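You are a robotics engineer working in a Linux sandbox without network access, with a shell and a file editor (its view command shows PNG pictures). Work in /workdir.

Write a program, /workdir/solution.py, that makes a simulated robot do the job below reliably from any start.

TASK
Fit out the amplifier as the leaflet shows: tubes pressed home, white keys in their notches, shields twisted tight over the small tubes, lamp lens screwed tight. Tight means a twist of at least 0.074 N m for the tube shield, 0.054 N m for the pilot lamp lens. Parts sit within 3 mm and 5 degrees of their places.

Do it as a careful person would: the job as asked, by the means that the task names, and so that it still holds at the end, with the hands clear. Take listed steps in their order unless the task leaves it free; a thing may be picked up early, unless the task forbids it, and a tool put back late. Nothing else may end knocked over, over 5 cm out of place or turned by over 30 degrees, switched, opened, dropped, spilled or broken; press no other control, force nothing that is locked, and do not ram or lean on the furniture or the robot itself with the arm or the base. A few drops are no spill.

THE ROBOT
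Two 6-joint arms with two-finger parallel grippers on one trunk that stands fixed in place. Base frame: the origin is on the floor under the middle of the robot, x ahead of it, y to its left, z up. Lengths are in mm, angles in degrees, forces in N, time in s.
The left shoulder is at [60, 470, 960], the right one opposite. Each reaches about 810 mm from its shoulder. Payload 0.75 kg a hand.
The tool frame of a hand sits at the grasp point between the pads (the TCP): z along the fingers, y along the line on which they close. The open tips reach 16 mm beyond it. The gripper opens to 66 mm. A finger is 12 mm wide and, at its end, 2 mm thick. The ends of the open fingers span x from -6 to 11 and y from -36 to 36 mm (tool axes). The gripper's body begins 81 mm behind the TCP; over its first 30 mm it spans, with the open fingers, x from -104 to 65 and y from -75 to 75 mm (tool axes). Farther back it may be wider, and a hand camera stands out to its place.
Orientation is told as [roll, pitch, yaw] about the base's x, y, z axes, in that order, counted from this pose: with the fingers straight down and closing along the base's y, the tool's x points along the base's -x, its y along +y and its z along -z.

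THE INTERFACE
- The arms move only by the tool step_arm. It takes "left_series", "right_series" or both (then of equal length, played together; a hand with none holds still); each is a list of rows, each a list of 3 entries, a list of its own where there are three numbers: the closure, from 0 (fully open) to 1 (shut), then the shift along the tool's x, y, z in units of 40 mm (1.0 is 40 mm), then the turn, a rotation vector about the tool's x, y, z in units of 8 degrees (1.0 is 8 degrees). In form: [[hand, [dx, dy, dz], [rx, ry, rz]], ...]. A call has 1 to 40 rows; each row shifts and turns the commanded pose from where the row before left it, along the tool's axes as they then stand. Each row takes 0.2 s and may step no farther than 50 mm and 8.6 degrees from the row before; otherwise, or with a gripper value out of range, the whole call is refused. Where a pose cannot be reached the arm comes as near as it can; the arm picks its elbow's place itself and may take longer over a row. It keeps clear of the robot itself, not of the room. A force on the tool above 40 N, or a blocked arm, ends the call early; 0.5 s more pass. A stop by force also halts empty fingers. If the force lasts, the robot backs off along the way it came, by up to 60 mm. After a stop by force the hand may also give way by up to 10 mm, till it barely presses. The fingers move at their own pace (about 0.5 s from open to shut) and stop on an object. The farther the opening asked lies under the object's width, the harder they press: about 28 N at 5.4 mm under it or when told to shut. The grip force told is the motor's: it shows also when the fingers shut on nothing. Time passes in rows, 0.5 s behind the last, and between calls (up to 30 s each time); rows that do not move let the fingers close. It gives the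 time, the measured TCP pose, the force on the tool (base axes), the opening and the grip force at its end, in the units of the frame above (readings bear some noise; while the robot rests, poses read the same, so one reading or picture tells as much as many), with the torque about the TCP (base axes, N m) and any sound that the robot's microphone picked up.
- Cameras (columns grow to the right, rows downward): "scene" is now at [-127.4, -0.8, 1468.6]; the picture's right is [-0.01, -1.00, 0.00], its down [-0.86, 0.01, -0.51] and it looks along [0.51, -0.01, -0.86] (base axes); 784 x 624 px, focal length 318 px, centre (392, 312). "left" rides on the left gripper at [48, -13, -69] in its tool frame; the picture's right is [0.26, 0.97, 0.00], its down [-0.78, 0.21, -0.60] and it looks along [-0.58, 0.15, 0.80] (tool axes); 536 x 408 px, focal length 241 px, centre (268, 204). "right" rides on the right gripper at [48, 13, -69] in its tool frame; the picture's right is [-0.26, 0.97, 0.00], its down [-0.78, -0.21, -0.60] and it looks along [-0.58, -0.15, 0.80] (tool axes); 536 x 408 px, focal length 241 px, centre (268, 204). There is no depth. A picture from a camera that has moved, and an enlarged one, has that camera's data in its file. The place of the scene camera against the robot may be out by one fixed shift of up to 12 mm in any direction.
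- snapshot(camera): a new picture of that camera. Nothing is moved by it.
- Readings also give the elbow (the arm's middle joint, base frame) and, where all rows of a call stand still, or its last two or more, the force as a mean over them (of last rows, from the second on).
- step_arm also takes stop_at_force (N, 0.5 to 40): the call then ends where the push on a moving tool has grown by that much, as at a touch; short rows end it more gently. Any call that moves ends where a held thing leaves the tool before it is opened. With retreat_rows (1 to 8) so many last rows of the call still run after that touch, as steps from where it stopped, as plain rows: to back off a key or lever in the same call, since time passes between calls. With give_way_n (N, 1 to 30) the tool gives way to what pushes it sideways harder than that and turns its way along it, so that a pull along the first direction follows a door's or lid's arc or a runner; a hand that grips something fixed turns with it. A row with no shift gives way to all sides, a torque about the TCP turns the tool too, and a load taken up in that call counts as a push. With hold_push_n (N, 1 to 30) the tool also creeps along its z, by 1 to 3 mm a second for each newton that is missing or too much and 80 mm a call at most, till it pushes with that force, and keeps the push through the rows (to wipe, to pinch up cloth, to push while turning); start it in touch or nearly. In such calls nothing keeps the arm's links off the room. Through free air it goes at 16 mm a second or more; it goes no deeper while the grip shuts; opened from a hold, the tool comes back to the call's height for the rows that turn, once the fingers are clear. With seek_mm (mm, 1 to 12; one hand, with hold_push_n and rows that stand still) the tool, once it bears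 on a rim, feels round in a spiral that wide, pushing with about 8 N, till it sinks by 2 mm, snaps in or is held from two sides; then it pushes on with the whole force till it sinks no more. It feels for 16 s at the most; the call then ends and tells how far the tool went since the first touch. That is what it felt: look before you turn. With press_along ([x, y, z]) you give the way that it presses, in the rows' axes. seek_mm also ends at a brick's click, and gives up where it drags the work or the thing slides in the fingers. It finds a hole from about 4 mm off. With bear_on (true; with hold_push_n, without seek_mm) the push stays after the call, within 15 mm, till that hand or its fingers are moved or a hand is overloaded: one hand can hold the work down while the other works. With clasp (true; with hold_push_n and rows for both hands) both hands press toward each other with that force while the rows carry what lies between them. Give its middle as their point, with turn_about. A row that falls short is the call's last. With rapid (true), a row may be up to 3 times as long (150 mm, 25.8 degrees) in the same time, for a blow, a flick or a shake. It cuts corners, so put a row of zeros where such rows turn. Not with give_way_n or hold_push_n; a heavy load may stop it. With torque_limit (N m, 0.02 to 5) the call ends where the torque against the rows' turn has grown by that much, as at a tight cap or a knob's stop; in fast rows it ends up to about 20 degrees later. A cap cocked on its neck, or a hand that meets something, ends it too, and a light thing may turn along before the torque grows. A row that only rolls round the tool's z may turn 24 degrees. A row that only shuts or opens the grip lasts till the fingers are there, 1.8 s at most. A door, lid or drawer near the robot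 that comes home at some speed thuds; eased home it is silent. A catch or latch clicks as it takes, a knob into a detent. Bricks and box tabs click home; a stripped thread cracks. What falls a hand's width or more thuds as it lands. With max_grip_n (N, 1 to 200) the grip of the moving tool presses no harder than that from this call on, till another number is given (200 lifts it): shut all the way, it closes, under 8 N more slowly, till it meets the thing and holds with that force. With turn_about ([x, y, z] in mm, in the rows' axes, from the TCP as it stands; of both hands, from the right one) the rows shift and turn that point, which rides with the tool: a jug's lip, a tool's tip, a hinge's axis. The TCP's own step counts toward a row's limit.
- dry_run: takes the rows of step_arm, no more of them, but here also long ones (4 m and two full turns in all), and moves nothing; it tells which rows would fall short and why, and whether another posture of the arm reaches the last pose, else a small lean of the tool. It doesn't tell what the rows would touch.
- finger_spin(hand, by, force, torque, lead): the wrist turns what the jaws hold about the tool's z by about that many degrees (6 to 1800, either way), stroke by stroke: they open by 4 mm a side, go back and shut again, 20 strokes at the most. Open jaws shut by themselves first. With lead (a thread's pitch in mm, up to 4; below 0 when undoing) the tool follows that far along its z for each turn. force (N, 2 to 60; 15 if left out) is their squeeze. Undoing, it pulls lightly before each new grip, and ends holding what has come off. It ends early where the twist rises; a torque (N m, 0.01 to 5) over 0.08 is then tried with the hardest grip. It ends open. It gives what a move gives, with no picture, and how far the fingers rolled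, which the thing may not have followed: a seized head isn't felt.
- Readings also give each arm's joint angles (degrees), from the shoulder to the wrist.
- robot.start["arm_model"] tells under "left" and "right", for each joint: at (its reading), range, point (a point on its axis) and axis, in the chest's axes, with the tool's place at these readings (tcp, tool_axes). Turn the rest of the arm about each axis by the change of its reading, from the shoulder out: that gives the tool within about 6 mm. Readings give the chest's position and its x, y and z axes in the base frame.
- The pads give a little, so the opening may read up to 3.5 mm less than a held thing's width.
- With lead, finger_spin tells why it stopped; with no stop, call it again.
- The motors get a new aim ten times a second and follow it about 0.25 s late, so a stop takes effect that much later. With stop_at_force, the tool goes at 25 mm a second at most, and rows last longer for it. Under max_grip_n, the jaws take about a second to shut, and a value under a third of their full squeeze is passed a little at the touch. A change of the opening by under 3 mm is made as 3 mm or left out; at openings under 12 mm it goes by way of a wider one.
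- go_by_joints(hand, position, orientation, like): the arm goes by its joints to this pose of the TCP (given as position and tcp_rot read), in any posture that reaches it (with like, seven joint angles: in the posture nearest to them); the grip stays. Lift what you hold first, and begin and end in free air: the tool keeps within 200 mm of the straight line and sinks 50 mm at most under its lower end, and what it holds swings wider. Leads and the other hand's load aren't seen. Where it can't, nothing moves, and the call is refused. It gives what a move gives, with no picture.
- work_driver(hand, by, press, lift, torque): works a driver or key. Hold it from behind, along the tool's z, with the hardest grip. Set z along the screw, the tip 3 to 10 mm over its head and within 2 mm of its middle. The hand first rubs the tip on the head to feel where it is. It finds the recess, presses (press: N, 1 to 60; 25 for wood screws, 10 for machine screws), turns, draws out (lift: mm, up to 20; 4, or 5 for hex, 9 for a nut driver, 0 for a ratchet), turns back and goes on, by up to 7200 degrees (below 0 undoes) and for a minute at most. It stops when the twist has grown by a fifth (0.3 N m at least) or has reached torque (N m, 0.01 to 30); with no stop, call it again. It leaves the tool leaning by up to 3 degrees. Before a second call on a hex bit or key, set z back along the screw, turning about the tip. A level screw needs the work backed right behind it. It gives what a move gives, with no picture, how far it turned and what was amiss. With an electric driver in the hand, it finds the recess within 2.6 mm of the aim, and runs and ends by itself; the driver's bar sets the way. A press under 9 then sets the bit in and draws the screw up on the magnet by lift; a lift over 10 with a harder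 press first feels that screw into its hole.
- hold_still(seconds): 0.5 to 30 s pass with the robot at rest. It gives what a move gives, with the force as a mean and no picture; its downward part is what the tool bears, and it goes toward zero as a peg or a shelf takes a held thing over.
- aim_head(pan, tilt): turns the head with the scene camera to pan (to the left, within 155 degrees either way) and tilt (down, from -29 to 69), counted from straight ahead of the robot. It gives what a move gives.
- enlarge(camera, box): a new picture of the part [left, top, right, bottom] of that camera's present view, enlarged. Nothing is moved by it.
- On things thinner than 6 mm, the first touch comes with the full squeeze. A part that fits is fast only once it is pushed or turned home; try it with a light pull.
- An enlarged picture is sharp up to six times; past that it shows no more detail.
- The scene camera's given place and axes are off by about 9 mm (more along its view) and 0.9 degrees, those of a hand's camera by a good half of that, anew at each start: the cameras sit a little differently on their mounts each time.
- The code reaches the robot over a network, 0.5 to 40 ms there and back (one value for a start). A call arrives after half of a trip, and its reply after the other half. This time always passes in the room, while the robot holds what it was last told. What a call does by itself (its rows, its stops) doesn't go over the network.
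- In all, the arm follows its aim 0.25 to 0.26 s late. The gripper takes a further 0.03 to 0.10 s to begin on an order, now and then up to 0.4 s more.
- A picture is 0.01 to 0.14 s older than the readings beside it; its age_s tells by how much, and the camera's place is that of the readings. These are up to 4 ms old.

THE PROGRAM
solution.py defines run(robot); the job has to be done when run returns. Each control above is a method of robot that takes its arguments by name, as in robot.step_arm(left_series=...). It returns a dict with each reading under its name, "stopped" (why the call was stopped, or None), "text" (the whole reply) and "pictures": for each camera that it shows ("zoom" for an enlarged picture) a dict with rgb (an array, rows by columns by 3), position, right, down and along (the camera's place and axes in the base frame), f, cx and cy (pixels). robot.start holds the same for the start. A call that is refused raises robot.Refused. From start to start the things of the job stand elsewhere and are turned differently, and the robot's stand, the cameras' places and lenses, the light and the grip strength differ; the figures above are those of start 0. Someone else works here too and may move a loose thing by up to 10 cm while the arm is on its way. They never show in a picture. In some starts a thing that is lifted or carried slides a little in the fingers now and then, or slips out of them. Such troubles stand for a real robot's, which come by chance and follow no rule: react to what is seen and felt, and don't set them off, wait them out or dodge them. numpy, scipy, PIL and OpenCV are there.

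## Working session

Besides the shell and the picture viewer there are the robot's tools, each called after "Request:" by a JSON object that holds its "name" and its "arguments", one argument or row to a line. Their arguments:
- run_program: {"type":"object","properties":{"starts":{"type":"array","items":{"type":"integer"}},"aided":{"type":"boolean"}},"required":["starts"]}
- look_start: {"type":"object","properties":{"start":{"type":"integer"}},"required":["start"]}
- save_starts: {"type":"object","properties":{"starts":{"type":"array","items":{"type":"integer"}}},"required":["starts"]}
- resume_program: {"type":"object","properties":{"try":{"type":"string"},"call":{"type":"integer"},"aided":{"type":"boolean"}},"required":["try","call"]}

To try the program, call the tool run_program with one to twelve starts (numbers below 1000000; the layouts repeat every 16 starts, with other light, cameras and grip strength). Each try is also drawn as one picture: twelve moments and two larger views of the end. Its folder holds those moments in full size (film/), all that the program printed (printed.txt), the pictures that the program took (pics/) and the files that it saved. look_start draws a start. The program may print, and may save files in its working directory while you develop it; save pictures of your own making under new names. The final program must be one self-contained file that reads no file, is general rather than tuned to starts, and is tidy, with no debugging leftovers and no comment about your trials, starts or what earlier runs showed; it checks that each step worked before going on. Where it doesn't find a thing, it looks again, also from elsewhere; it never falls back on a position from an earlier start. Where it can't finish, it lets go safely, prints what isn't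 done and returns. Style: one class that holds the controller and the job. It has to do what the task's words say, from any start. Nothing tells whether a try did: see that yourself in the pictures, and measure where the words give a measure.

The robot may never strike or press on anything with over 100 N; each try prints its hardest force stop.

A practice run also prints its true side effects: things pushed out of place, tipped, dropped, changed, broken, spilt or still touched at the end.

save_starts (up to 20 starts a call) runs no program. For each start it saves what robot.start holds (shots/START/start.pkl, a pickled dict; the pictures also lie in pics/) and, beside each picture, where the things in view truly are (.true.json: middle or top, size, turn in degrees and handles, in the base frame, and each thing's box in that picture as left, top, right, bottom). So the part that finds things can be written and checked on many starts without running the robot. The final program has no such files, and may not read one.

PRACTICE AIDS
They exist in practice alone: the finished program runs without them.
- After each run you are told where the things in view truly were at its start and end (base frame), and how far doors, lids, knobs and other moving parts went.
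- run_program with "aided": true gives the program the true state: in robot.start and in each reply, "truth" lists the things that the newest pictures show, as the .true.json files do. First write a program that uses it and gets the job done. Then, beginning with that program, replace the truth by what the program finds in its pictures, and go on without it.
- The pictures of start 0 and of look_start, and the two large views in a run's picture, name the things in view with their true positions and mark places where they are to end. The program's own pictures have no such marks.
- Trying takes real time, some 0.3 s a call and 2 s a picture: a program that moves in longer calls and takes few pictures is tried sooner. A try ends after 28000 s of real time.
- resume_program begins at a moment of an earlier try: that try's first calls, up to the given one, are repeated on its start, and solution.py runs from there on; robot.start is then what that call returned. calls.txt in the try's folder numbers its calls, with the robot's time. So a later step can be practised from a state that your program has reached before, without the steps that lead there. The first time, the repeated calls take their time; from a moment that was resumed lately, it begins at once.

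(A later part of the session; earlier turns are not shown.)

View /workdir/tmp/m.png

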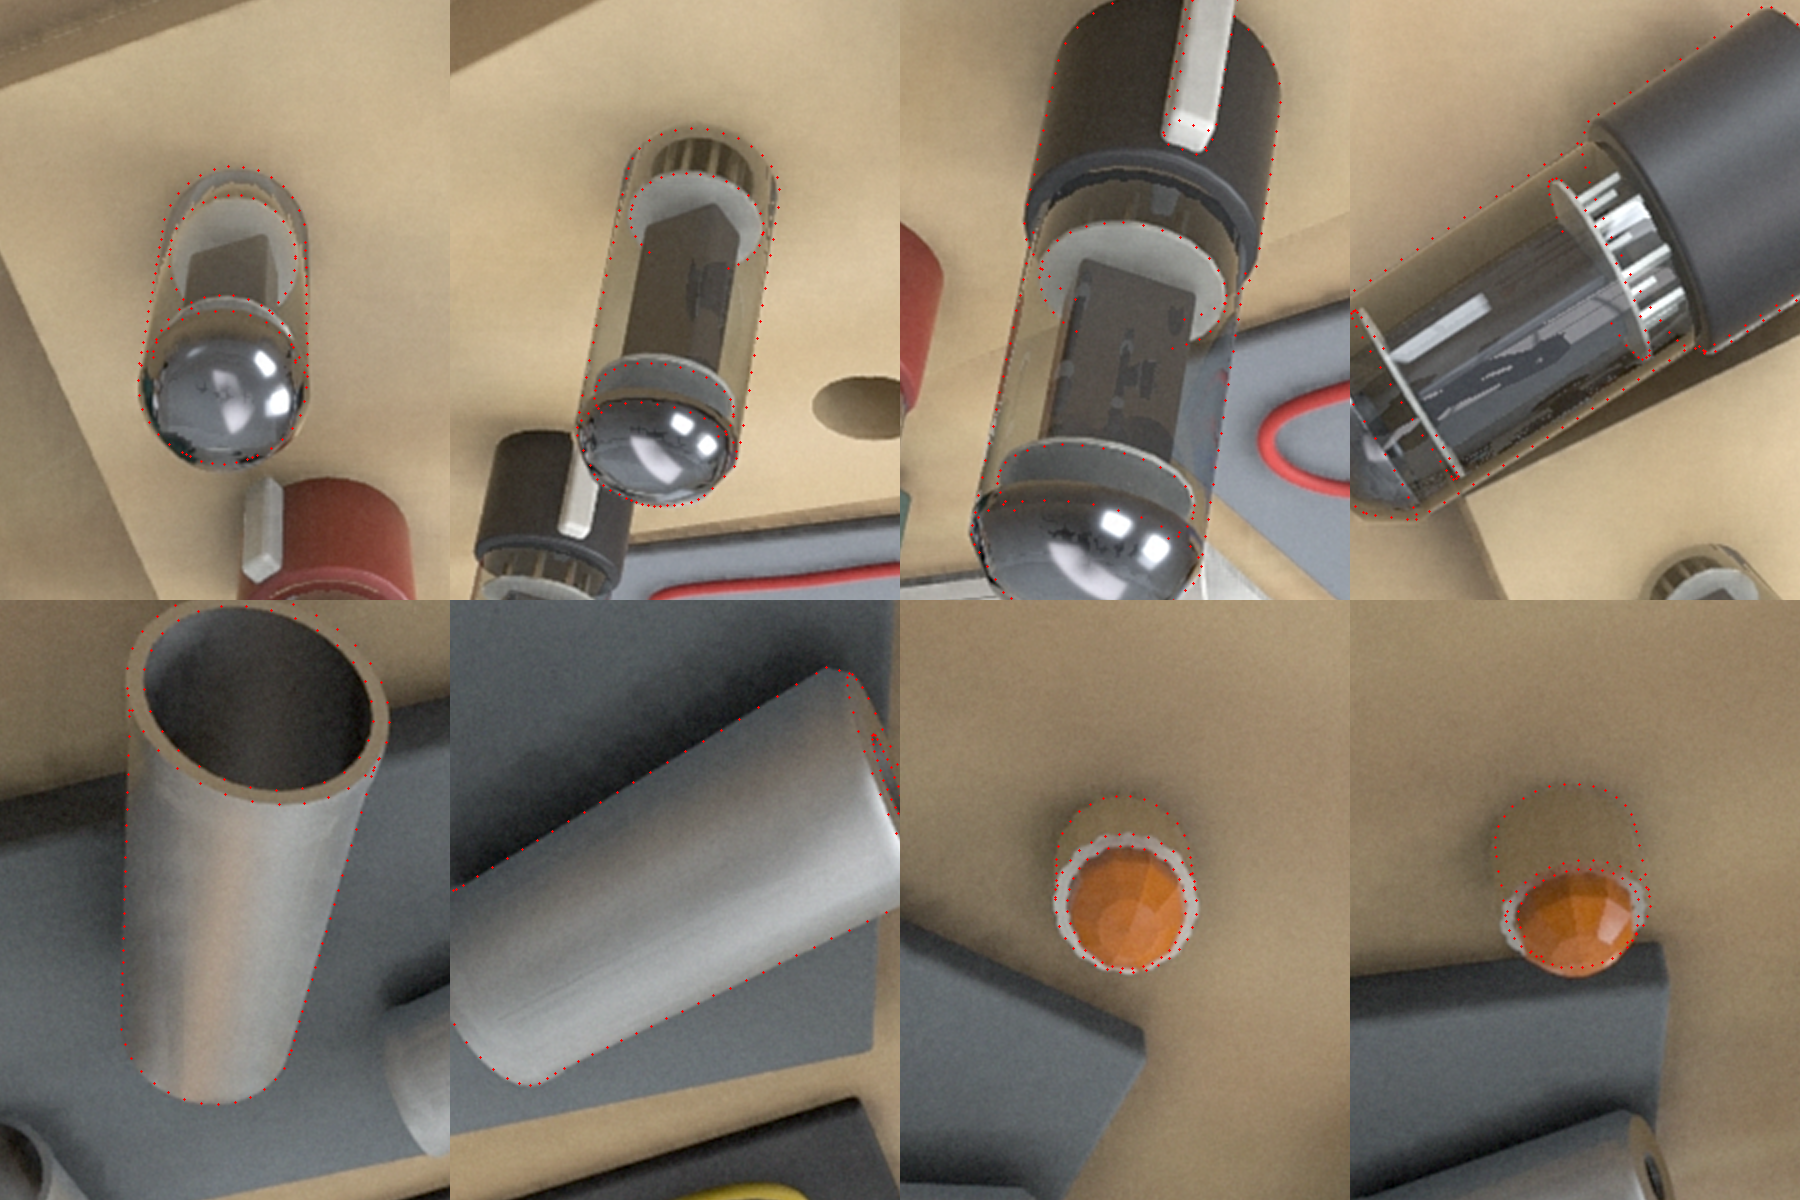

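```bash
cd /workdir && ls -la && cat geo.py
```

```text
total 160
drwxr-xr-x  8 agent agent  4096 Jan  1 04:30 .
drwxr-xr-x 22 root  root   4096 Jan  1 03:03 ..
drwxr-xr-x  2 agent agent  4096 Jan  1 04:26 __pycache__
-rw-r--r--  1 agent agent  5703 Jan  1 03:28 ba.py
-rw-r--r--  1 agent agent  1582 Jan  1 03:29 ba2.py
-rw-r--r--  1 agent agent  8168 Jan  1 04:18 ctl.py
-rw-r--r--  1 agent agent   505 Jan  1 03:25 dev.py
-rw-r--r--  1 agent agent   619 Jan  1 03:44 ds.py
-rw-r--r--  1 agent agent  1463 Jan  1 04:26 exp.py
-rw-r--r--  1 agent agent  3589 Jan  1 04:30 gba.py
-rw-r--r--  1 agent agent 14490 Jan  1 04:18 geo.py
-rw-r--r--  1 agent agent  2725 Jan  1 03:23 kin.py
-rw-r--r--  1 agent agent   630 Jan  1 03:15 mont.py
-rw-r--r--  1 agent agent  2379 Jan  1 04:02 mot.py
-rw-r--r--  1 agent agent  3549 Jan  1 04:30 parts.py
drwxr-xr-x  2 agent agent  4096 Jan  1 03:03 pics
-rw-r--r--  1 agent agent  1601 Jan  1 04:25 rect.py
drwxr-xr-x 36 agent agent  4096 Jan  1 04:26 runs
-rw-r--r--  1 agent agent  1446 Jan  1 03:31 selfcal.py
drwxr-xr-x 18 agent agent  4096 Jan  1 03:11 shots
-rw-r--r--  1 agent agent   636 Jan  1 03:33 show2.py
-rw-r--r--  1 agent agent   710 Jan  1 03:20 showlog.py
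-rw-r--r--  1 agent agent  1141 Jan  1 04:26 solution.py
drwxr-xr-x  3 agent agent  4096 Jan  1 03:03 start0
-rw-r--r--  1 agent agent  1069 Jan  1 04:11 t1.py
-rw-r--r--  1 agent agent   880 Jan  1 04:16 t1b.py
-rw-r--r--  1 agent agent  1006 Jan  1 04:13 t2.py
-rw-r--r--  1 agent agent   880 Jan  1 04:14 t3.py
-rw-r--r--  1 agent agent  1571 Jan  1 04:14 t4.py
-rw-r--r--  1 agent agent   946 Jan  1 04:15 t5.py
-rw-r--r--  1 agent agent  1236 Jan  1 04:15 t6.py
-rw-r--r--  1 agent agent  1808 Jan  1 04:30 t7.py
drwxr-xr-x  2 agent agent  4096 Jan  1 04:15 tmp
-rw-r--r--  1 agent agent  7699 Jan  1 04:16 vis.py
from types import SimpleNamespace as Bag

import cv2
import numpy as np
from scipy.optimize import least_squares
from scipy.spatial import ConvexHull
from scipy.spatial.transform import Rotation

rng = np.random.default_rng(0)
UP = np.array([0.0, 0.0, 1.0])
TABLE = 740.0

# ---------------------------------------------------------------- poses (mm, degrees)


def unit(v):
    return v / np.maximum(np.linalg.norm(v, axis=-1, keepdims=True), 1e-9)


def pose(R, p):
    T = np.zeros(np.broadcast_shapes(np.shape(R)[:-2], np.shape(p)[:-1]) + (4, 4))
    T[..., :3, :3], T[..., :3, 3], T[..., 3, 3] = R, p, 1
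    return T


def shift(x, y, z):
    return pose(np.eye(3), np.stack(np.broadcast_arrays(x, y, z), -1))


def turn(axis, angle):
    """Pose turned about the x, y or z axis (0, 1, 2)."""
    a, i, j = np.radians(angle), (axis + 1) % 3, (axis + 2) % 3
    T = np.tile(np.eye(4), np.shape(a) + (1, 1))
    T[..., i, i] = T[..., j, j] = np.cos(a)
    T[..., j, i], T[..., i, j] = np.sin(a), -np.sin(a)
    return T


def inv(T):
    return np.linalg.inv(T)


def apply(T, points):
    return np.asarray(points, float) @ T[..., :3, :3].swapaxes(-1, -2) + (T[:3, 3] if T.ndim == 2 else T[..., None, :3, 3])


def moved(T, step, pivot=None):
    """T shifted by step[:3] and turned by the rotation vector step[3:] about the pivot, in base axes."""
    step = np.asarray(step, float)
    pivot = T[:3, 3] if pivot is None else pivot
    R = Rotation.from_rotvec(step[..., 3:], degrees=True).as_matrix()
    return pose(R @ T[:3, :3], R @ (T[:3, 3] - pivot) + pivot + step[..., :3])


def gap(A, B):
    """The step that moves A to B."""
    R = Rotation.from_matrix(B[..., :3, :3] @ A[..., :3, :3].swapaxes(-1, -2))
    return np.concatenate([B[..., :3, 3] - A[..., :3, 3], R.as_rotvec(degrees=True)], -1)


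def raised(T, height):
    return shift(0, 0, height) @ T


def angle_between(a, b):
    return np.degrees(np.arccos(np.clip(np.sum(a * b, -1), -1, 1)))


def heading(v):
    return np.degrees(np.arctan2(v[..., 1], v[..., 0]))


def wrapped(angle):
    return (angle + 180) % 360 - 180


def pointing(place, azimuth, tilt, roll=0):
    """Hand pose whose fingers lean by tilt from straight down toward the azimuth."""
    return pose(np.eye(3), place) @ turn(2, azimuth) @ turn(1, 180 - tilt) @ turn(2, roll)


# ---------------------------------------------------------------- arm kinematics

SIDES = {"left": 1, "right": -1}
UPPER_ARM, ELBOW_KINK, FOREARM, WRIST = np.hypot(300, 60), np.degrees(np.arctan2(60, 300)), 300.0, 199.7
JOINT_LOW, JOINT_HIGH = np.array([-170, -100, 27, -170, -101, -170]), np.array([170, 66, 172, 170, 122, 170])
FINGERS_IN_TOOL = shift(3.5, 0, -0.4)
TOOL_DOWN = turn(1, 180)


def shoulder(side):
    return np.array([60.0, 470.0 * SIDES[side], 960.0])


def joint_signs(side):
    return np.array([-1, 1, 1, -1, 1, -1]) if side == "left" else np.ones(6)


def forward(side, q):
    """Tool pose for joint angles q."""
    q = np.moveaxis(q * joint_signs(side), -1, 0)
    return (shift(*shoulder(side)) @ turn(2, q[0]) @ turn(1, q[1] + ELBOW_KINK) @ shift(0, 0, UPPER_ARM)
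            @ turn(1, q[2] - ELBOW_KINK) @ shift(0, 0, FOREARM) @ turn(2, q[3]) @ turn(1, q[4]) @ turn(2, q[5])
            @ shift(0, 0, WRIST))


def inverse(side, T):
    """Joint angles for the tool pose T, for both postures of the wrist (first index)."""
    w = T[..., :3, 3] - WRIST * T[..., :3, 2] - shoulder(side)
    cosine = np.clip((np.sum(w * w, -1) - UPPER_ARM ** 2 - FOREARM ** 2) / (2 * UPPER_ARM * FOREARM), -1, 1)
    bend = np.arccos(cosine)
    lean = np.degrees(np.arctan2(np.hypot(w[..., 0], w[..., 1]), w[..., 2])
                      - np.arctan2(FOREARM * np.sin(bend), UPPER_ARM + FOREARM * cosine))
    M = inv(turn(2, heading(w)) @ turn(1, lean + np.degrees(bend))) @ T
    roll, pitch = heading(M[..., :3, 2]), angle_between(M[..., :3, 2], UP)
    spin = np.degrees(np.arctan2(M[..., 2, 1], -M[..., 2, 0]))
    arm = [heading(w), lean - ELBOW_KINK, np.degrees(bend) + ELBOW_KINK]
    return np.array([np.stack(arm + wrist, -1) for wrist in
                     ([roll, pitch, spin], [wrapped(roll + 180), -pitch, wrapped(spin + 180)])]) * joint_signs(side)


def nearest(choices, q):
    return choices[np.argmin(np.abs(choices - q).sum(-1))]


def within_limits(q):
    return ((q > JOINT_LOW) & (q < JOINT_HIGH)).all(-1)


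def true_pose(side, q, error):
    """Pose of the fingers, given the arm's errors: 6 joint offsets, 6 of its stand, 6 of its hand."""
    middle = np.array([560.0, 0.0, TABLE])
    return (moved(np.eye(4), error[6:12], middle) @ forward(side, q + error[:6])
            @ moved(FINGERS_IN_TOOL, error[12:]))


def true_joints(side, T, error):
    middle = np.array([560.0, 0.0, TABLE])
    return inverse(side, inv(moved(np.eye(4), error[6:12], middle)) @ T @ inv(moved(FINGERS_IN_TOOL, error[12:]))) - error[:6]


ERROR_SIZES = np.array([0.7, 0.7, 0.7, 1.8, 1.8, 1.8, 8, 8, 3, 0.3, 0.3, 0.7, 0.4, 0.4, 0.5, 0.25, 0.25, 0.3])
STIFFNESS = np.array([300, 250, 400, 60, 110, 30])  # N m per radian


def play(side, q):
    """How far the aim must lead each joint to hold it against its weight, and to overcome its friction."""
    T = forward(side, q)
    reach = np.mean([np.hypot(*(T[:2, 3] - k * T[:2, 2] - shoulder(side)[:2])) for k in (0, WRIST)])
    return np.array([0, -0.00275 * reach, -0.45, 0, 0, 0]), np.array([0.18, 0.55 + 0.0012 * reach, 0.47, 0.17, 0.3, 0.2])


def jacobian(side, q):
    """Shift (mm) and turn (degrees) of the tool per degree of each joint."""
    return gap(forward(side, q), forward(side, q + 0.01 * np.eye(6))).T / 0.01


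# ---------------------------------------------------------------- convex solids, as rows of bounding planes


def hull(points):
    return np.unique(ConvexHull(points).equations.round(5), axis=0)


def grid(x, y, z):
    return np.stack(np.meshgrid(x, y, z, indexing="ij"), -1).reshape(-1, 3).astype(float)


def ring(radius, z, at=(0, 0), n=12):
    a = np.arange(n) * 2 * np.pi / n
    return np.stack([at[0] + radius * np.cos(a), at[1] + radius * np.sin(a), np.full(n, z)], 1)


def block(x, y, z):
    return hull(grid(x, y, z))


def drum(radius, z0, z1, at=(0, 0)):
    return hull(np.r_[ring(radius, z0, at), ring(radius, z1, at)])


def placed(T, solids):
    return [solid @ inv(T) for solid in solids]


def hidden(points, eye, solids, slack=0.4):
    """Which points lie behind a solid, seen from the eye."""
    out = np.zeros(len(points), bool)
    for solid in solids:
        rate = (points - eye) @ solid[:, :3].T
        cut = -(solid[:, :3] @ eye + solid[:, 3] + slack) / np.where(rate == 0, 1e-9, rate)
        out |= np.where(rate < 0, cut, 0).max(1).clip(0) < np.where(rate >= 0, cut, 1).min(1).clip(None, 1)
    return out


# ---------------------------------------------------------------- fitting models to pictures

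GREEN, LIGHT, WOOD, RED, AMBER = range(5)
BLURS = (6, 3, 1.2, 0)


def camera_pose(position, right, down, along, **_):
    U, _, V = np.linalg.svd(np.stack([right, down, along], 1))
    return pose(U @ V, position)


def make_view(picture, eye, blocked=()):
    """A picture prepared for fitting: edge directions at several blurs, and maps of colour tones in -1..1."""
    rgb = cv2.GaussianBlur(np.asarray(picture["rgb"], np.float32), (0, 0), 0.8)
    gx, gy = cv2.Sobel(rgb, -1, 1, 0, scale=1 / 8), cv2.Sobel(rgb, -1, 0, 1, scale=1 / 8)
    xx, yy, xy, grey = (gx * gx).mean(2), (gy * gy).mean(2), (gx * gy).mean(2), rgb.mean(2)
    edge = np.dstack([xx - yy, 2 * xy]) / (cv2.dilate(xx + yy, np.ones((3, 3))) + (1.5 + 0.012 * grey) ** 2)[..., None]
    edges = [cv2.GaussianBlur(edge, (0, 0), b) * float(np.hypot(b / 1.2, 1)) ** 0.75 if b else edge for b in BLURS]
    (r, g, b), light = np.log(rgb + 6).transpose(2, 0, 1), np.log(grey + 6)
    tones = np.clip([(g - r - 0.05) / 0.1, (light - cv2.blur(light, (121, 121))) / 0.4, (r - b - 0.4) / 0.15,
                     np.minimum(r - g - 0.55, 0.4 - g + b) / 0.1, np.minimum(r - g - 0.45, g - b - 0.5) / 0.1], -1, 1)
    return Bag(eye=eye, f=picture["f"], centre=np.array([picture["cx"], picture["cy"]]) - 0.5, rgb=picture["rgb"],
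               size=np.array(grey.shape[::-1]), edges=edges, tones=tones, blocked=list(blocked))


def pixels(view, points):
    C = (points - view.eye[:3, 3]) @ view.eye[:3, :3]
    return (C[..., :2] * (view.f / np.maximum(C[..., 2:], 1)) + view.centre).astype(np.float32)


def in_view(view, points, solids=()):
    uv = pixels(view, points)
    return ((uv > 2) & (uv < view.size - 3)).all(1) & ~hidden(points, view.eye[:3, 3], [*solids, *view.blocked])


def lookup(image, uv):
    return cv2.remap(image, np.ascontiguousarray(uv), None, cv2.INTER_LINEAR)


def segment(a, b, n):
    """Edge marks: rows of a point and the edge's direction there."""
    a, b = np.array(a, float), np.array(b, float)
    return np.c_[a + np.outer((np.arange(n) + 0.5) / n, b - a), np.tile(unit(b - a), (n, 1))]


def circle(radius, z, at=(0, 0), n=24):
    return np.c_[ring(radius, z, at, n), np.cross(UP, ring(1, 0, n=n))]


def flanks(eye, radius, z0, z1, at=(0, 0), n=6):
    """The two outlines of an upright cylinder."""
    d = eye[:2] - at
    angles = np.arctan2(d[1], d[0]) + np.array([1, -1]) * np.arccos(min(1, radius / np.hypot(*d)))
    feet = at + radius * np.c_[np.cos(angles), np.sin(angles)]
    return np.vstack([segment((*p, z0), (*p, z1), n) for p in feet])


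def spots(points, tone, weight):
    """Tone marks: rows of a point, the tone expected there and its weight (below 0: not that tone)."""
    return np.c_[points, np.tile([tone, weight], (len(points), 1))]


def visible_marks(view, model, T):
    solids = placed(T, model.opaque)
    return [m[in_view(view, apply(T, m[:, :3]), solids)] for m in model.marks(apply(inv(T), view.eye[:3, 3]))]


def evidence(view, marks, poses, level):
    """How well the marks agree with the picture at each of the (similar) poses."""
    edges, tones = marks
    total = np.zeros(len(poses))
    if len(edges):
        uv = pixels(view, apply(poses, edges[:, :3]))
        d = unit(pixels(view, apply(poses[0], edges[:, :3] + 0.5 * edges[:, 3:])) - uv[0])
        found = lookup(view.edges[level], uv)
        total += found[..., 0] @ (d[:, 1] ** 2 - d[:, 0] ** 2) - found[..., 1] @ (2 * d[:, 0] * d[:, 1])
    for tone in np.unique(tones[:, 3]):
        chosen = tones[tones[:, 3] == tone]
        total += lookup(view.tones[int(tone)], pixels(view, apply(poses, chosen[:, :3]))) @ chosen[:, 4]
    return total


def fit(views, model, T, spread, pivot=None, levels=(0, 1, 1, 2, 2, 3, 3, 3), samples=120, rounds=4):
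    """The model's pose near T that suits the views best; the columns of spread are the likely steps from T."""
    mean, root, best = np.zeros(spread.shape[1]), np.eye(spread.shape[1]), T
    weights = np.log(samples // 6 + 0.5) - np.log(np.arange(samples // 6) + 1)
    weights /= weights.sum()
    for level in levels:
        marks = [visible_marks(view, model, best) for view in views]
        for _ in range(rounds):
            Z = mean + np.r_[[0 * mean], rng.normal(size=(samples, len(mean)))] @ root.T
            poses = moved(T, Z @ spread.T, pivot)
            score = sum(evidence(v, m, poses, level) for v, m in zip(views, marks)) - np.sum(Z * Z, 1) / 2
            steps = Z[np.argsort(-score)[:len(weights)]] - mean
            mean = mean + weights @ steps
            root = np.linalg.cholesky(0.75 * (steps.T * weights) @ steps + 0.25 * root @ root.T)
        best = moved(T, spread @ mean, pivot)
    marks = [visible_marks(view, model, best) for view in views]
    total = sum(evidence(v, m, best[None], -1)[0] for v, m in zip(views, marks))
    count = sum(len(edges) + np.abs(tones[:, 4]).sum() for edges, tones in marks)
    return Bag(T=best, score=total - mean @ mean / 2, match=total / max(count, 1), count=count)


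# ---------------------------------------------------------------- the hand and the amplifier


def finger_solids(width):
    stations = (17, (-6, 6), (-0.5, 3)), (-50, (-37, 30), (3, 28)), (-80, (-30, 25), (5, 28))
    return [hull(np.vstack([grid(x, s * (width / 2 + np.array(y)), [z]) for z, x, y in stations])) for s in (1, -1)]


def finger_model(width):
    lines = (((-5.05, 0, 16), (5.05, 0, 16), 14), ((-5.05, 0, 16), (-18.2, 3.45, -24), 30),
             ((5.05, 1.67, 16), (13.1, 19.2, -24), 30), ((5.05, 0, 16), (12.6, 4.45, -24), 12))
    edges = np.vstack([segment(*((np.array([a, b]) + [0, width / 2, 0]) * [1, s, 1]), n) for a, b, n in lines for s in (1, -1)])
    return Bag(marks=lambda eye: (edges, np.zeros((0, 5))), opaque=[])


# The amplifier's frame: origin in the middle of its top, x toward its back, y to the left.
DECK = 55.0
PREAMP, OCTAL, PILOT = [(-46, 115), (-46, 45), (-46, -25)], [(32, 58), (32, 0), (32, -58)], (-46, -110)


def amplifier_model():
    solids = [block((-80, 80), (-160, 160), (-DECK, 0)), drum(4.2, 0, 12.2, PILOT)]
    for s in (1, -1):
        solids += [block((21, 51), (95 * s, 155 * s), (0, 68)), block((2, 70), (99 * s, 151 * s), (0, 63))]
    solids += [drum(11.5, 0, 9.2, p) for p in PREAMP] + [drum(19.5, 0, 12, p) for p in OCTAL]
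    edges = [segment((x, -159, 0), (x, 159, 0), 30) for x in (-79.6, 78.7)]
    edges += [segment((-79, y, 0), (79, y, 0), 16) for y in (-159.3, 159.3)]
    edges += [circle(10.85, 3.75, PILOT), circle(3.6, 12.2, PILOT, 10)]
    for p in PREAMP:
        edges += [circle(16, 2.1, p, 32), circle(11.55, 9.2, p), circle(6.55, 9.2, p, 20)]
    for p in OCTAL:
        arrow = (10.25, p[1], 0), (1.7, p[1] + 4.2, 0), (1.7, p[1] - 4.2, 0)
        edges += [circle(19.5, 0, p), circle(19.5, 16.8, p, 32), circle(16.4, 16.8, p), circle(10.3, 11.8, p, 20)]
        edges += [segment(arrow[i - 1], arrow[i], 5) for i in range(3)]
    across, along = np.arange(-72, 80, 12), np.arange(-150, 151, 12)
    top = grid(across, along, [0])
    top = top[np.min([np.hypot(*(top[:, :2] - p).T) for p in PREAMP + OCTAL + [PILOT]], 0) > 22]
    tones = np.vstack([spots(top, GREEN, 0.2), spots(np.r_[grid((-88, 88), along, [0]), grid(across, (-168, 168), [0])], GREEN, -0.2),
                       spots(ring(7, 4, PILOT), GREEN, -0.3)] + [spots(ring(9, 9.2, p), LIGHT, 0.5) for p in PREAMP]
                      + [spots(ring(r, 16.8, p), GREEN, -0.3) for p in OCTAL for r in (8, 16)])
    return Bag(marks=lambda eye: (np.vstack(edges + [flanks(eye, 19.5, 0, 16.8, p, 3) for p in OCTAL]), tones), opaque=solids)


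AMPLIFIER = amplifier_model()
```

```bash
cd /workdir && cat ctl.py exp.py solution.py
```

```text
from geo import *
np.set_printoptions(precision=2,suppress=True,linewidth=200)
def draw(v,model,T,k=2,im=None,col=(0,0,255),tones=False):
    if im is None: im=cv2.resize((255*(v.rgb[...,::-1]/255.)**.75).astype(np.uint8),None,fx=k,fy=k,interpolation=cv2.INTER_CUBIC)
    E,S=visible_marks(v,model,T)
    for u in pixels(v,apply(T,E[:,:3])): cv2.circle(im,(int(round((u[0]+.5)*k-.5)),int(round((u[1]+.5)*k-.5))),1,col,-1)
    if tones:
        for u,s in zip(pixels(v,apply(T,S[:,:3])),S): cv2.circle(im,(int(round((u[0]+.5)*k-.5)),int(round((u[1]+.5)*k-.5))),1,(0,255,0) if s[4]>0 else (255,0,0),-1)
    return im
class Ctl:
    def __init__(self, robot):
        self.robot, self.now = robot, dict(robot.start); self.log=[]; self.shots=[]
        self.arms = {}
        for side, s in SIDES.items():
            mount = inv(FINGERS_IN_TOOL) @ camera_pose([48, -13 * s, -69], [0.26 * s, 0.97, 0], [-0.78, 0.21 * s, -0.6], [-0.58, 0.15 * s, 0.8])
            self.arms[side] = Bag(side=side, mount=mount, error=np.zeros(18), doubt=np.diag(ERROR_SIZES), sights=[], aim=None, closure=0.0)
    def call(self, name, **arguments):
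        reply = getattr(self.robot, name)(**arguments)
        self.now.update(reply)
        return reply
    def joints(self, arm):
        read = Rotation.from_euler("xyz", self.now[arm.side + "_tcp_rot"], degrees=True).as_matrix()
        T = pose(read @ TOOL_DOWN[:3, :3], self.now[arm.side + "_position"])
        q = np.delete(self.now[arm.side + "_joint angles"], 2)
        J = jacobian(arm.side, q) * np.array([1, 1, 1, 3, 3, 3])[:, None]
        return q + np.linalg.solve(J.T @ J + 9 * np.eye(6), J.T @ (gap(forward(arm.side, q), T) * [1, 1, 1, 3, 3, 3]))
    def hand(self, arm):
        return true_pose(arm.side, self.joints(arm), arm.error)
    def width(self, arm):
        return self.now[arm.side + "_width"]
    def swing(self, arm, q):
        q = q + play(arm.side, q)[0]
        T = forward(arm.side, q)
        rpy = Rotation.from_matrix((T @ TOOL_DOWN)[:3, :3]).as_euler("xyz", degrees=True)
        r=self.call("go_by_joints", hand=arm.side, position=T[:3, 3].tolist(), orientation=rpy.tolist(), like=np.insert(q, 2, 0).tolist())
        arm.aim = T
        if r['stopped']: print('STOP swing',r['stopped'])
    def send(self, arm, aims, **options):
        rows = []
        for q in aims:
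            T = forward(arm.side, q)
            step = gap(arm.aim, T)
            n = int(max(np.linalg.norm(step[:3]) / 48, np.linalg.norm(step[3:]) / 8.3)) + 1
            for i in range(n):
                R = moved(arm.aim, step * i / n)[:3, :3]
                rows.append([arm.closure, (step[:3] @ R / n / 40).tolist(), (step[3:] @ R / n / 8).tolist()])
            arm.aim = T
        for i in range(0, len(rows), 40):
            r = self.call("step_arm", **{arm.side + "_series": rows[i:i + 40]}, **options)
            if r["stopped"]: print('STOP',r['stopped']); break
        self.log.append((arm.side,aims[-1],self.joints(arm),{k:v for k,v in r.items() if k.startswith(arm.side) or k=='t'}))
        return r
    def follow(self, arm, poses, wrench=np.zeros(6), relax=True, **options):
        q, aims = self.joints(arm), []
        for T in poses:
            target = nearest(true_joints(arm.side, T, arm.error), q)
            sag, friction = play(arm.side, target)
            load = np.degrees(jacobian(arm.side, target).T @ (wrench * np.repeat([0.18 / np.pi, 1], 3)) / STIFFNESS)
            aims.append(target + sag + load + friction * np.clip((target - q) / 0.02, -1, 1))
            q = target
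        return self.send(arm, aims + [aims[-1]] + ([q + sag + load] if relax else []), **options)
    def glide(self, arm, goal, pace=20, **kw):
        start = self.hand(arm)
        step = gap(start, goal)
        n = int(max(np.linalg.norm(step[:3]), 4 * np.linalg.norm(step[3:])) / pace) + 1
        return self.follow(arm, moved(start, np.outer(np.arange(1, n + 1) / n, step)), **kw)
    def grip(self,arm,width,force=None):
        arm.closure=float(np.clip(1-width/66,0,1))
        return self.call('step_arm',**{arm.side+'_series':[[arm.closure,[0,0,0],[0,0,0]]]*2},**({'max_grip_n':force} if force else {}))
    def look(self, arm, at=None, zoom=1):
        T = self.hand(arm); eye=T@arm.mount
        if zoom==1: picture = self.call("snapshot", camera=arm.side)["pictures"][arm.side]
        else:
            p=self.robot.start['pictures'][arm.side]; size=np.array(p['rgb'].shape[1::-1]); half=size/zoom/2
            uv=np.clip(pixels(Bag(eye=eye,f=p['f'],centre=np.array([p['cx'],p['cy']])),np.asarray(at,float)),half,size-half)
            picture = self.call("enlarge", camera=arm.side, box=np.r_[np.maximum(uv-half,0),np.minimum(uv+half,size)].tolist())["pictures"]['zoom']
        self.shots.append(dict(pic=picture,side=arm.side,eye=eye,T=T,q=self.joints(arm),width=self.width(arm),truth=self.now.get('truth')))
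        return make_view(picture, eye, placed(T, finger_solids(self.width(arm))))
    def sight(self, arm, view):
        q = self.joints(arm); T = true_pose(arm.side, q, arm.error)
        J = np.array([gap(T, true_pose(arm.side, q, arm.error + 0.01 * e)) for e in arm.doubt.T]).T / 0.01
        spread = np.linalg.cholesky(J @ J.T + np.diag([1, 1, 1, 0.3, 0.3, 0.3]) ** 2)
        found = fit([view], AMPLIFIER, self.amplifier, spread, T[:3, 3])
        seen = self.amplifier @ inv(found.T) @ T
        print('  sight',arm.side,gap(T,seen),round(found.match,2),int(found.count))
        if found.match < 0.45 or found.count < 150: return None
        arm.sights.append((q, seen))
        Q, S = map(np.array, zip(*arm.sights))
        solved = least_squares(lambda e: np.r_[(gap(true_pose(arm.side, Q, e), S) / np.repeat([0.4, 0.15], 3)).ravel(), e / ERROR_SIZES], arm.error)
        arm.error, arm.doubt = solved.x, np.linalg.cholesky(np.linalg.inv(solved.jac.T @ solved.jac))
        return seen
    def park(self, arm):
        self.swing(arm, inverse(arm.side, pointing([300, 720 * SIDES[arm.side], 1020], 0, 0))[0])
    def calibrate(self, arm):
        s=SIDES[arm.side]
        target=apply(self.amplifier,[-20,30*s,0]); d=target-shoulder(arm.side); az=heading(d)
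        views=[]
        for da,tilt,roll,height in ((0,15,0,150),(35,45,180,140),(-35,45,180,140),(-20,30,90,150),(-50,55,180,170)):
            for back in range(0,300,20):
                T=pointing(target-unit(d*[1,1,0])*back+height*UP,az+da*s,tilt,roll)
                q=true_joints(arm.side,T,arm.error)[0]
                if within_limits(q) and q[2]>35: break
            else: continue
            self.swing(arm,q); self.call('hold_still',seconds=0.5)
            views.append((self.joints(arm),self.look(arm)))
        for q,v in views: v.eye=arm.mount; v.blocked=[]
        f=fit([v for q,v in views],finger_model(66),np.eye(4),np.diag([4,4,4,.4,.4,.4]),arm.mount[:3,3])
        print('mount',gap(np.eye(4),f.T),f.match); arm.mount=inv(f.T)@arm.mount
        joints=self.joints
        for q,v in views:
            T=true_pose(arm.side,q,arm.error); v.eye=T@arm.mount; v.blocked=placed(T,finger_solids(66))
            self.joints=lambda arm:q
            self.sight(arm,v)
        del self.joints
        print('error',arm.error)
    def truth(self,name,near=None):
        self.call('snapshot',camera='scene')
        ts=[t for t in self.now['truth'] if name in t['name']]
        if near is not None and ts: return min(ts,key=lambda t:np.linalg.norm(np.array(t['centre'])-near))
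        return ts
    def begin(self,sides=('left','right')):
        for arm in self.arms.values(): self.park(arm)
        self.call('aim_head',pan=0,tilt=49)
        t=self.truth('chassis')[0]; self.amplifier=shift(*t['centre'][:2],TABLE+DECK)@turn(2,t['yaw']+90)@shift(6,0,0)
        self.things=self.now['truth']
        for side in sides: self.calibrate(self.arms[side]); self.park(self.arms[side])
    def goto(self,arm,T,flip=None):
        qs=true_joints(arm.side,T,arm.error); ok=within_limits(qs)
        if not ok.any(): print('unreachable',qs[0]); return False
        q=qs[flip] if flip is not None else nearest(qs[ok],self.joints(arm))
        self.swing(arm,q); self.glide(arm,T); return True
from ctl import *
import pickle
class Exp(Ctl):
    def show(s,tag,arm,G,name,ref):
        H=s.hand(arm); P=H@inv(G); d=gap(ref,P); t=s.truth(name,P[:3,3]+UP*20); n=s.now; h=arm.side
        txt=s.last_text
        print(tag,'part',d,'F',np.array(n[h+'_wrist_force']),'M',np.array(n[h+'_wrist_torque']),'w',n[h+'_width'],'gf',n[h+'_gripper_force'],
              '| true',(np.array(t['centre'])-ref[:3,3]).round(1) if t else None,t and (t['yaw'],t['tilt']),txt)
    last_text=''
    def call(s,name,**kw):
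        r=super().call(name,**kw)
        if name not in('snapshot','enlarge'):
            s.last_text+=' '.join(l for l in r['text'].split('\n') if 'sound' in l or 'heard' in l or 'click' in l)
            if r.get('sound'): print('SOUND',r['sound'])
        return r
    def pick(s,arm,P,G,width,force=None,back=50):
        T=P@G; pre=T@shift(0,0,-back)
        s.grip(arm,width)
        s.goto(arm,raised(pre,70)); s.glide(arm,pre); s.look(arm,P[:3,3]+P[:3,2]*25,2); s.glide(arm,T,pace=10); s.glide(arm,T)
        s.grip(arm,0,force); print('picked',s.width(arm),s.now[arm.side+'_gripper_force'],gap(T,s.hand(arm)))
        return inv(P)@s.hand(arm)
    def leave(s,arm,width):
        s.grip(arm,width); T=s.hand(arm)@shift(0,0,-50); s.glide(arm,T); s.glide(arm,raised(T,70))
    def save(s): pickle.dump((s.shots,s.log,s.amplifier),open('shots.pkl','wb'))
def grasp(g,az,beta,roll=180,deep=6): return pointing([0,0,g],az,beta,roll)@shift(0,0,-deep)
import sys
sys.path.insert(0,'/workdir')
from exp import *
def run(robot):
    c=Exp(robot); c.begin(); L=c.arms['left']
    for p,k,off in (([472,230,759],0,0),([470,300,759],1,1.5),([468,370,759],2,2.5)):
        P=shift(*p); G=c.pick(L,P,grasp(30,0,45+5*k),40)
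        c.glide(L,raised(P@G,20),pace=10); c.glide(L,raised(P@G,130)); c.look(L); c.look(L,(c.hand(L)@inv(G))[:3,3]+UP*20,2)
        S=c.amplifier@shift(*PREAMP[k],9.2)@turn(2,-15-3*k)
        c.goto(L,raised(S@G,80)); c.glide(L,raised(S@G,11)); c.sight(L,c.look(L)); c.glide(L,raised(S@G,11))
        c.look(L,S[:3,3]+UP*20,2); c.show('hover',L,G,'small',S)
        A=shift(0,off,0)@S
        for z in (8,5,2,0):
            c.glide(L,raised(A@G,z)); c.show(f'z{z}',L,G,'small',S)
        for F in (4,8,12,16,20,25,30):
            z=gap(S@G,c.hand(L))[2]
            c.follow(L,[raised(A@G,z-1)],wrench=np.array([0,0,-F,0,0,0.]),relax=False); c.show(f'F{F}',L,G,'small',S)
        if k==0: print(c.now['text'][:0],list(c.now.keys()))
        c.glide(L,c.hand(L)); c.look(L,S[:3,3]+UP*20,2); c.leave(L,40); c.show('left',L,G,'small',S); c.look(L,S[:3,3]+UP*20,2)
    c.save()
```

```bash
cd /workdir && cat parts.py ds.py rect.py mont.py; ls runs shots | head -80
```

```text
from geo import *
KEEP_ALL=[False]
def lathe_edges(eye, profile, sharp, pitch=2.5):
    """Outline and sharp rims of a turned body; the profile lists (radius, z) from the bottom up."""
    r, z = np.array(profile, float).T
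    out_r, out_z = np.diff(z), -np.diff(r)
    away, toward = np.hypot(*eye[:2]), np.arctan2(eye[1], eye[0])
    lead = out_r * r[:-1] - out_z * (eye[2] - z[:-1])
    marks = []
    for k in range(len(r) - 1):
        if k:
            rim = circle(r[k], z[k], n=32)
            below, above = (out_r[j] * (rim[:, :2] @ eye[:2]) / r[k] > lead[j] for j in (k - 1, k))
            seen=below | above if k in sharp else below != above
            if KEEP_ALL[0]: rim[~seen]=np.nan; seen[:]=True
            marks.append(rim[seen])
        n=int(np.hypot(out_r[k], out_z[k]) / pitch + .73)
        if KEEP_ALL[0]: n=3 if abs(out_r[k])<8 else 10
        if abs(lead[k]) < abs(out_r[k]) * away:
            for a in toward + np.array([1, -1]) * np.arccos(lead[k] / (out_r[k] * away)):
                ends = [(r[j] * np.cos(a), r[j] * np.sin(a), z[j]) for j in (k, k + 1)]
                marks.append(segment(*ends, max(n,1)))
        elif KEEP_ALL[0]: marks.append(np.full((2*n,6),np.nan))
    return np.vstack(marks)
def lathe_solid(profile):
    return hull(np.vstack([ring(r, z) for r, z in profile]))
def box_edges(x, y, z, n):
    V = grid(x, y, z)
    return np.vstack([segment(V[i], V[i | k], n[k // 2]) for i in range(8) for k in (1, 2, 4) if not i & k])
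def disc(r,z0,z1): return [(0,z0),(r,z0),(r,z1),(0,z1)]
def turned(bodies, glass, rims=(), extra=(), solids=(), tones=()):
    """bodies: (profile, sharp corners); rims: (radius, z, facing) of holes"""
    opaque=[lathe_solid(p) for p,_ in bodies]+list(solids)
    tones=np.vstack([np.zeros((0,5)),*tones])
    def marks(eye):
        E=[lathe_edges(eye,p,s) for p,s in bodies+glass]+list(extra)
        for r,z,f in rims:
            c=circle(r,z,n=28)
            if (eye[2]-z)*f>0: E.append(c)
            elif KEEP_ALL[0]: E.append(c*np.nan)
        return np.vstack(E),tones
    return Bag(marks=marks,opaque=opaque)
SMALL=dict(g=10.4,g0=0,m=8.8,m0=7.5,m1=36,d0=41,dr=9.8,d1=44.5,dr1=7.8,d2=46.5,dr2=4,top=47)
def small(d):
    d=Bag(**d)
    return turned([(disc(d.m,d.m0-.3,d.m0+.3),()),(disc(d.m,d.m1-.3,d.m1+.3),()),([(0,d.d0),(d.dr,d.d0),(d.dr1,d.d1),(d.dr2,d.d2),(0,d.top)],())],
        [(disc(d.g,d.g0,d.d0-1)[:3],())],solids=[drum(5,d.m0,d.m1)])
POWER=dict(b=15.9,b0=0,b1=24,bt=15,b2=25,g=14.3,m=12,m0=31.5,m1=63,d0=70,dr=13.5,d1=74,dr1=10.5,d2=76.5,dr2=5,top=77,kw=3.2,kx=20,k0=0,k1=21)
def power(d):
    d=Bag(**d)
    return turned([([(0,d.b0),(d.b,d.b0),(d.b,d.b1),(d.bt,d.b2),(0,d.b2)],(1,)),(disc(d.m,d.m0-.3,d.m0+.3),()),(disc(d.m,d.m1-.3,d.m1+.3),()),([(0,d.d0),(d.dr,d.d0),(d.dr1,d.d1),(d.dr2,d.d2),(0,d.top)],())],
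        [([(d.g,d.b2),(d.g,d.d0-1)],())],solids=[drum(6,d.m0,d.m1),block((-d.kx,-15),(-d.kw,d.kw),(d.k0,d.k1))],extra=[box_edges((-d.kx,-d.b),(-d.kw,d.kw),(d.k0,d.k1),(8,3,2))])
SHIELD=dict(l=13.5,l1=2.5,r=13.1,z1=58.5,rt=12,top=60,i=11.8,h=5)
def shield(d):
    d=Bag(**d)
    return turned([([(0,0),(d.l,0),(d.r,d.l1),(d.r,d.z1),(d.rt,d.top),(0,d.top)],(1,4))],[],rims=[(d.i,0,-1),(d.h,d.top,1)])
LENS=dict(r=9.3,z0=0,z1=12,dr=7.6,d1=15.5,dr1=6,d2=17.5,dr2=2.8,top=18)
def lens(d):
    d=Bag(**d)
    return turned([(disc(d.r,d.z0,d.z1),(2,)),([(0,d.z1),(d.dr,d.z1),(d.dr1,d.d1),(d.dr2,d.d2),(0,d.top)],())],[],rims=[(4.5,0,-1)])
def lying(c,az,mid,roll=0): return shift(*c)@turn(2,az)@turn(1,90)@turn(2,roll)@shift(0,0,-mid)
from dev import *
import pickle, glob
def survey(s):
    d=glob.glob(f'/workdir/runs/01[01]_start{s}/log.pkl')
    return pickle.load(open(d[0],'rb')) if d else None
def stitch(tiles):
    f=tiles[0]['f']; cx=max(t['cx'] for t in tiles); cy=max(t['cy'] for t in tiles)
    W=int(round(max(cx-t['cx']+t['rgb'].shape[1] for t in tiles))); H=int(round(max(cy-t['cy']+t['rgb'].shape[0] for t in tiles)))
    im=np.zeros((H,W,3),np.uint8)
    for t in tiles:
        u=int(round(cx-t['cx'])); v=int(round(cy-t['cy'])); h,w=t['rgb'].shape[:2]; im[v:v+h,u:u+w]=t['rgb'][:H-v,:W-u]
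    return dict(tiles[0],rgb=im,cx=cx,cy=cy)
from ctl import *
import pickle
def lightview(s):
    p=s['pic']; return Bag(eye=s['eye'],f=p['f'],centre=np.array([p['cx'],p['cy']])-.5,size=np.array(p['rgb'].shape[1::-1]),rgb=p['rgb'],blocked=[])
def rectify(s,c,u,z0,z1,half=22,k=8):
    v=lightview(s); c=np.array(c,float); u=unit(np.array(u,float)); w=unit(np.cross(u,v.eye[:3,3]-c))
    Z,Y=np.meshgrid(np.arange(z1,z0,-1/k),np.arange(-half,half,1/k),indexing='ij')
    im=cv2.remap(v.rgb,pixels(v,c+Z[...,None]*u+Y[...,None]*w),None,cv2.INTER_CUBIC)
    im=(255*(im[...,::-1]/255.)**.7).astype(np.uint8).copy()
    for z in range(int(np.ceil(z0/5))*5,int(z1),5):
        y=int((z1-z)*k); cv2.line(im,(0,y),(12,y),(0,255,255)); cv2.line(im,(half*k-3,y),(half*k+3,y),(0,255,255)); cv2.putText(im,str(z),(14,y+4),0,.4,(255,0,0))
        for r in(-15,-10,10,15): cv2.circle(im,(int((r+half)*k),y),1,(0,255,0),-1)
    cv2.putText(im,'%.0f'%angle_between(u,unit(v.eye[:3,3]-c)),(half*2*k-30,14),0,.5,(0,0,255))
    return im
if __name__=='__main__':
    S,things,amp=pickle.load(open('runs/014_start28/shots.pkl','rb'))
    cv2.imwrite('tmp/m.png',np.hstack([rectify(S[i],[*S[i]['at'][:2],759],UP,-12,88) for i in(1,7,12,16,17)]))
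    ims=[cv2.putText(cv2.resize((255*(s['pic']['rgb'][...,::-1]/255.)**.8).astype(np.uint8),(392,298),interpolation=cv2.INTER_AREA),str(i),(5,20),0,0.7,(0,255,255),2) for i,s in enumerate(S)]
    sel=list(range(20,40)); cv2.imwrite('tmp/m2.png',np.vstack([np.hstack([ims[j] for j in sel[5*i:5*i+5]]) for i in range(4)]))
    for t in things: print(t['name'],t['centre'],t.get('size'),t.get('tilt'),t.get('foot_top_z'))
import sys, cv2, numpy as np
# usage: mont.py out cols width files...
out, cols, w = sys.argv[1], int(sys.argv[2]), int(sys.argv[3])
ims=[]
for f in sys.argv[4:]:
    im=cv2.imread(f)
    im=cv2.resize(im,(w,int(im.shape[0]*w/im.shape[1])),interpolation=cv2.INTER_AREA if w<im.shape[1] else cv2.INTER_CUBIC)
    cv2.putText(im,f.split('/')[-1][:-4],(3,14),0,0.45,(0,255,255),1)
    ims.append(im)
h=max(i.shape[0] for i in ims)
ims=[np.pad(i,((0,h-i.shape[0]),(0,0),(0,0))) for i in ims]
while len(ims)%cols: ims.append(np.zeros_like(ims[0]))
cv2.imwrite(out,np.vstack([np.hstack(ims[i:i+cols]) for i in range(0,len(ims),cols)]))
runs:
002_start0
003_start0
004_start0
005_start0
006_start0
007_start0
008_start0
008_start1
008_start2
008_start8
009_start3
009_start4
009_start5
010_start16
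010_start17
010_start18
010_start19
010_start20
010_start21
010_start22
010_start23
011_start24
011_start25
011_start26
011_start27
011_start28
011_start29
011_start30
011_start31
012_start28
013_start17
013_start28
014_start28
015_start28

shots:
0
1
10
11
12
13
14
15
2
3
4
5
6
7
8
9
```

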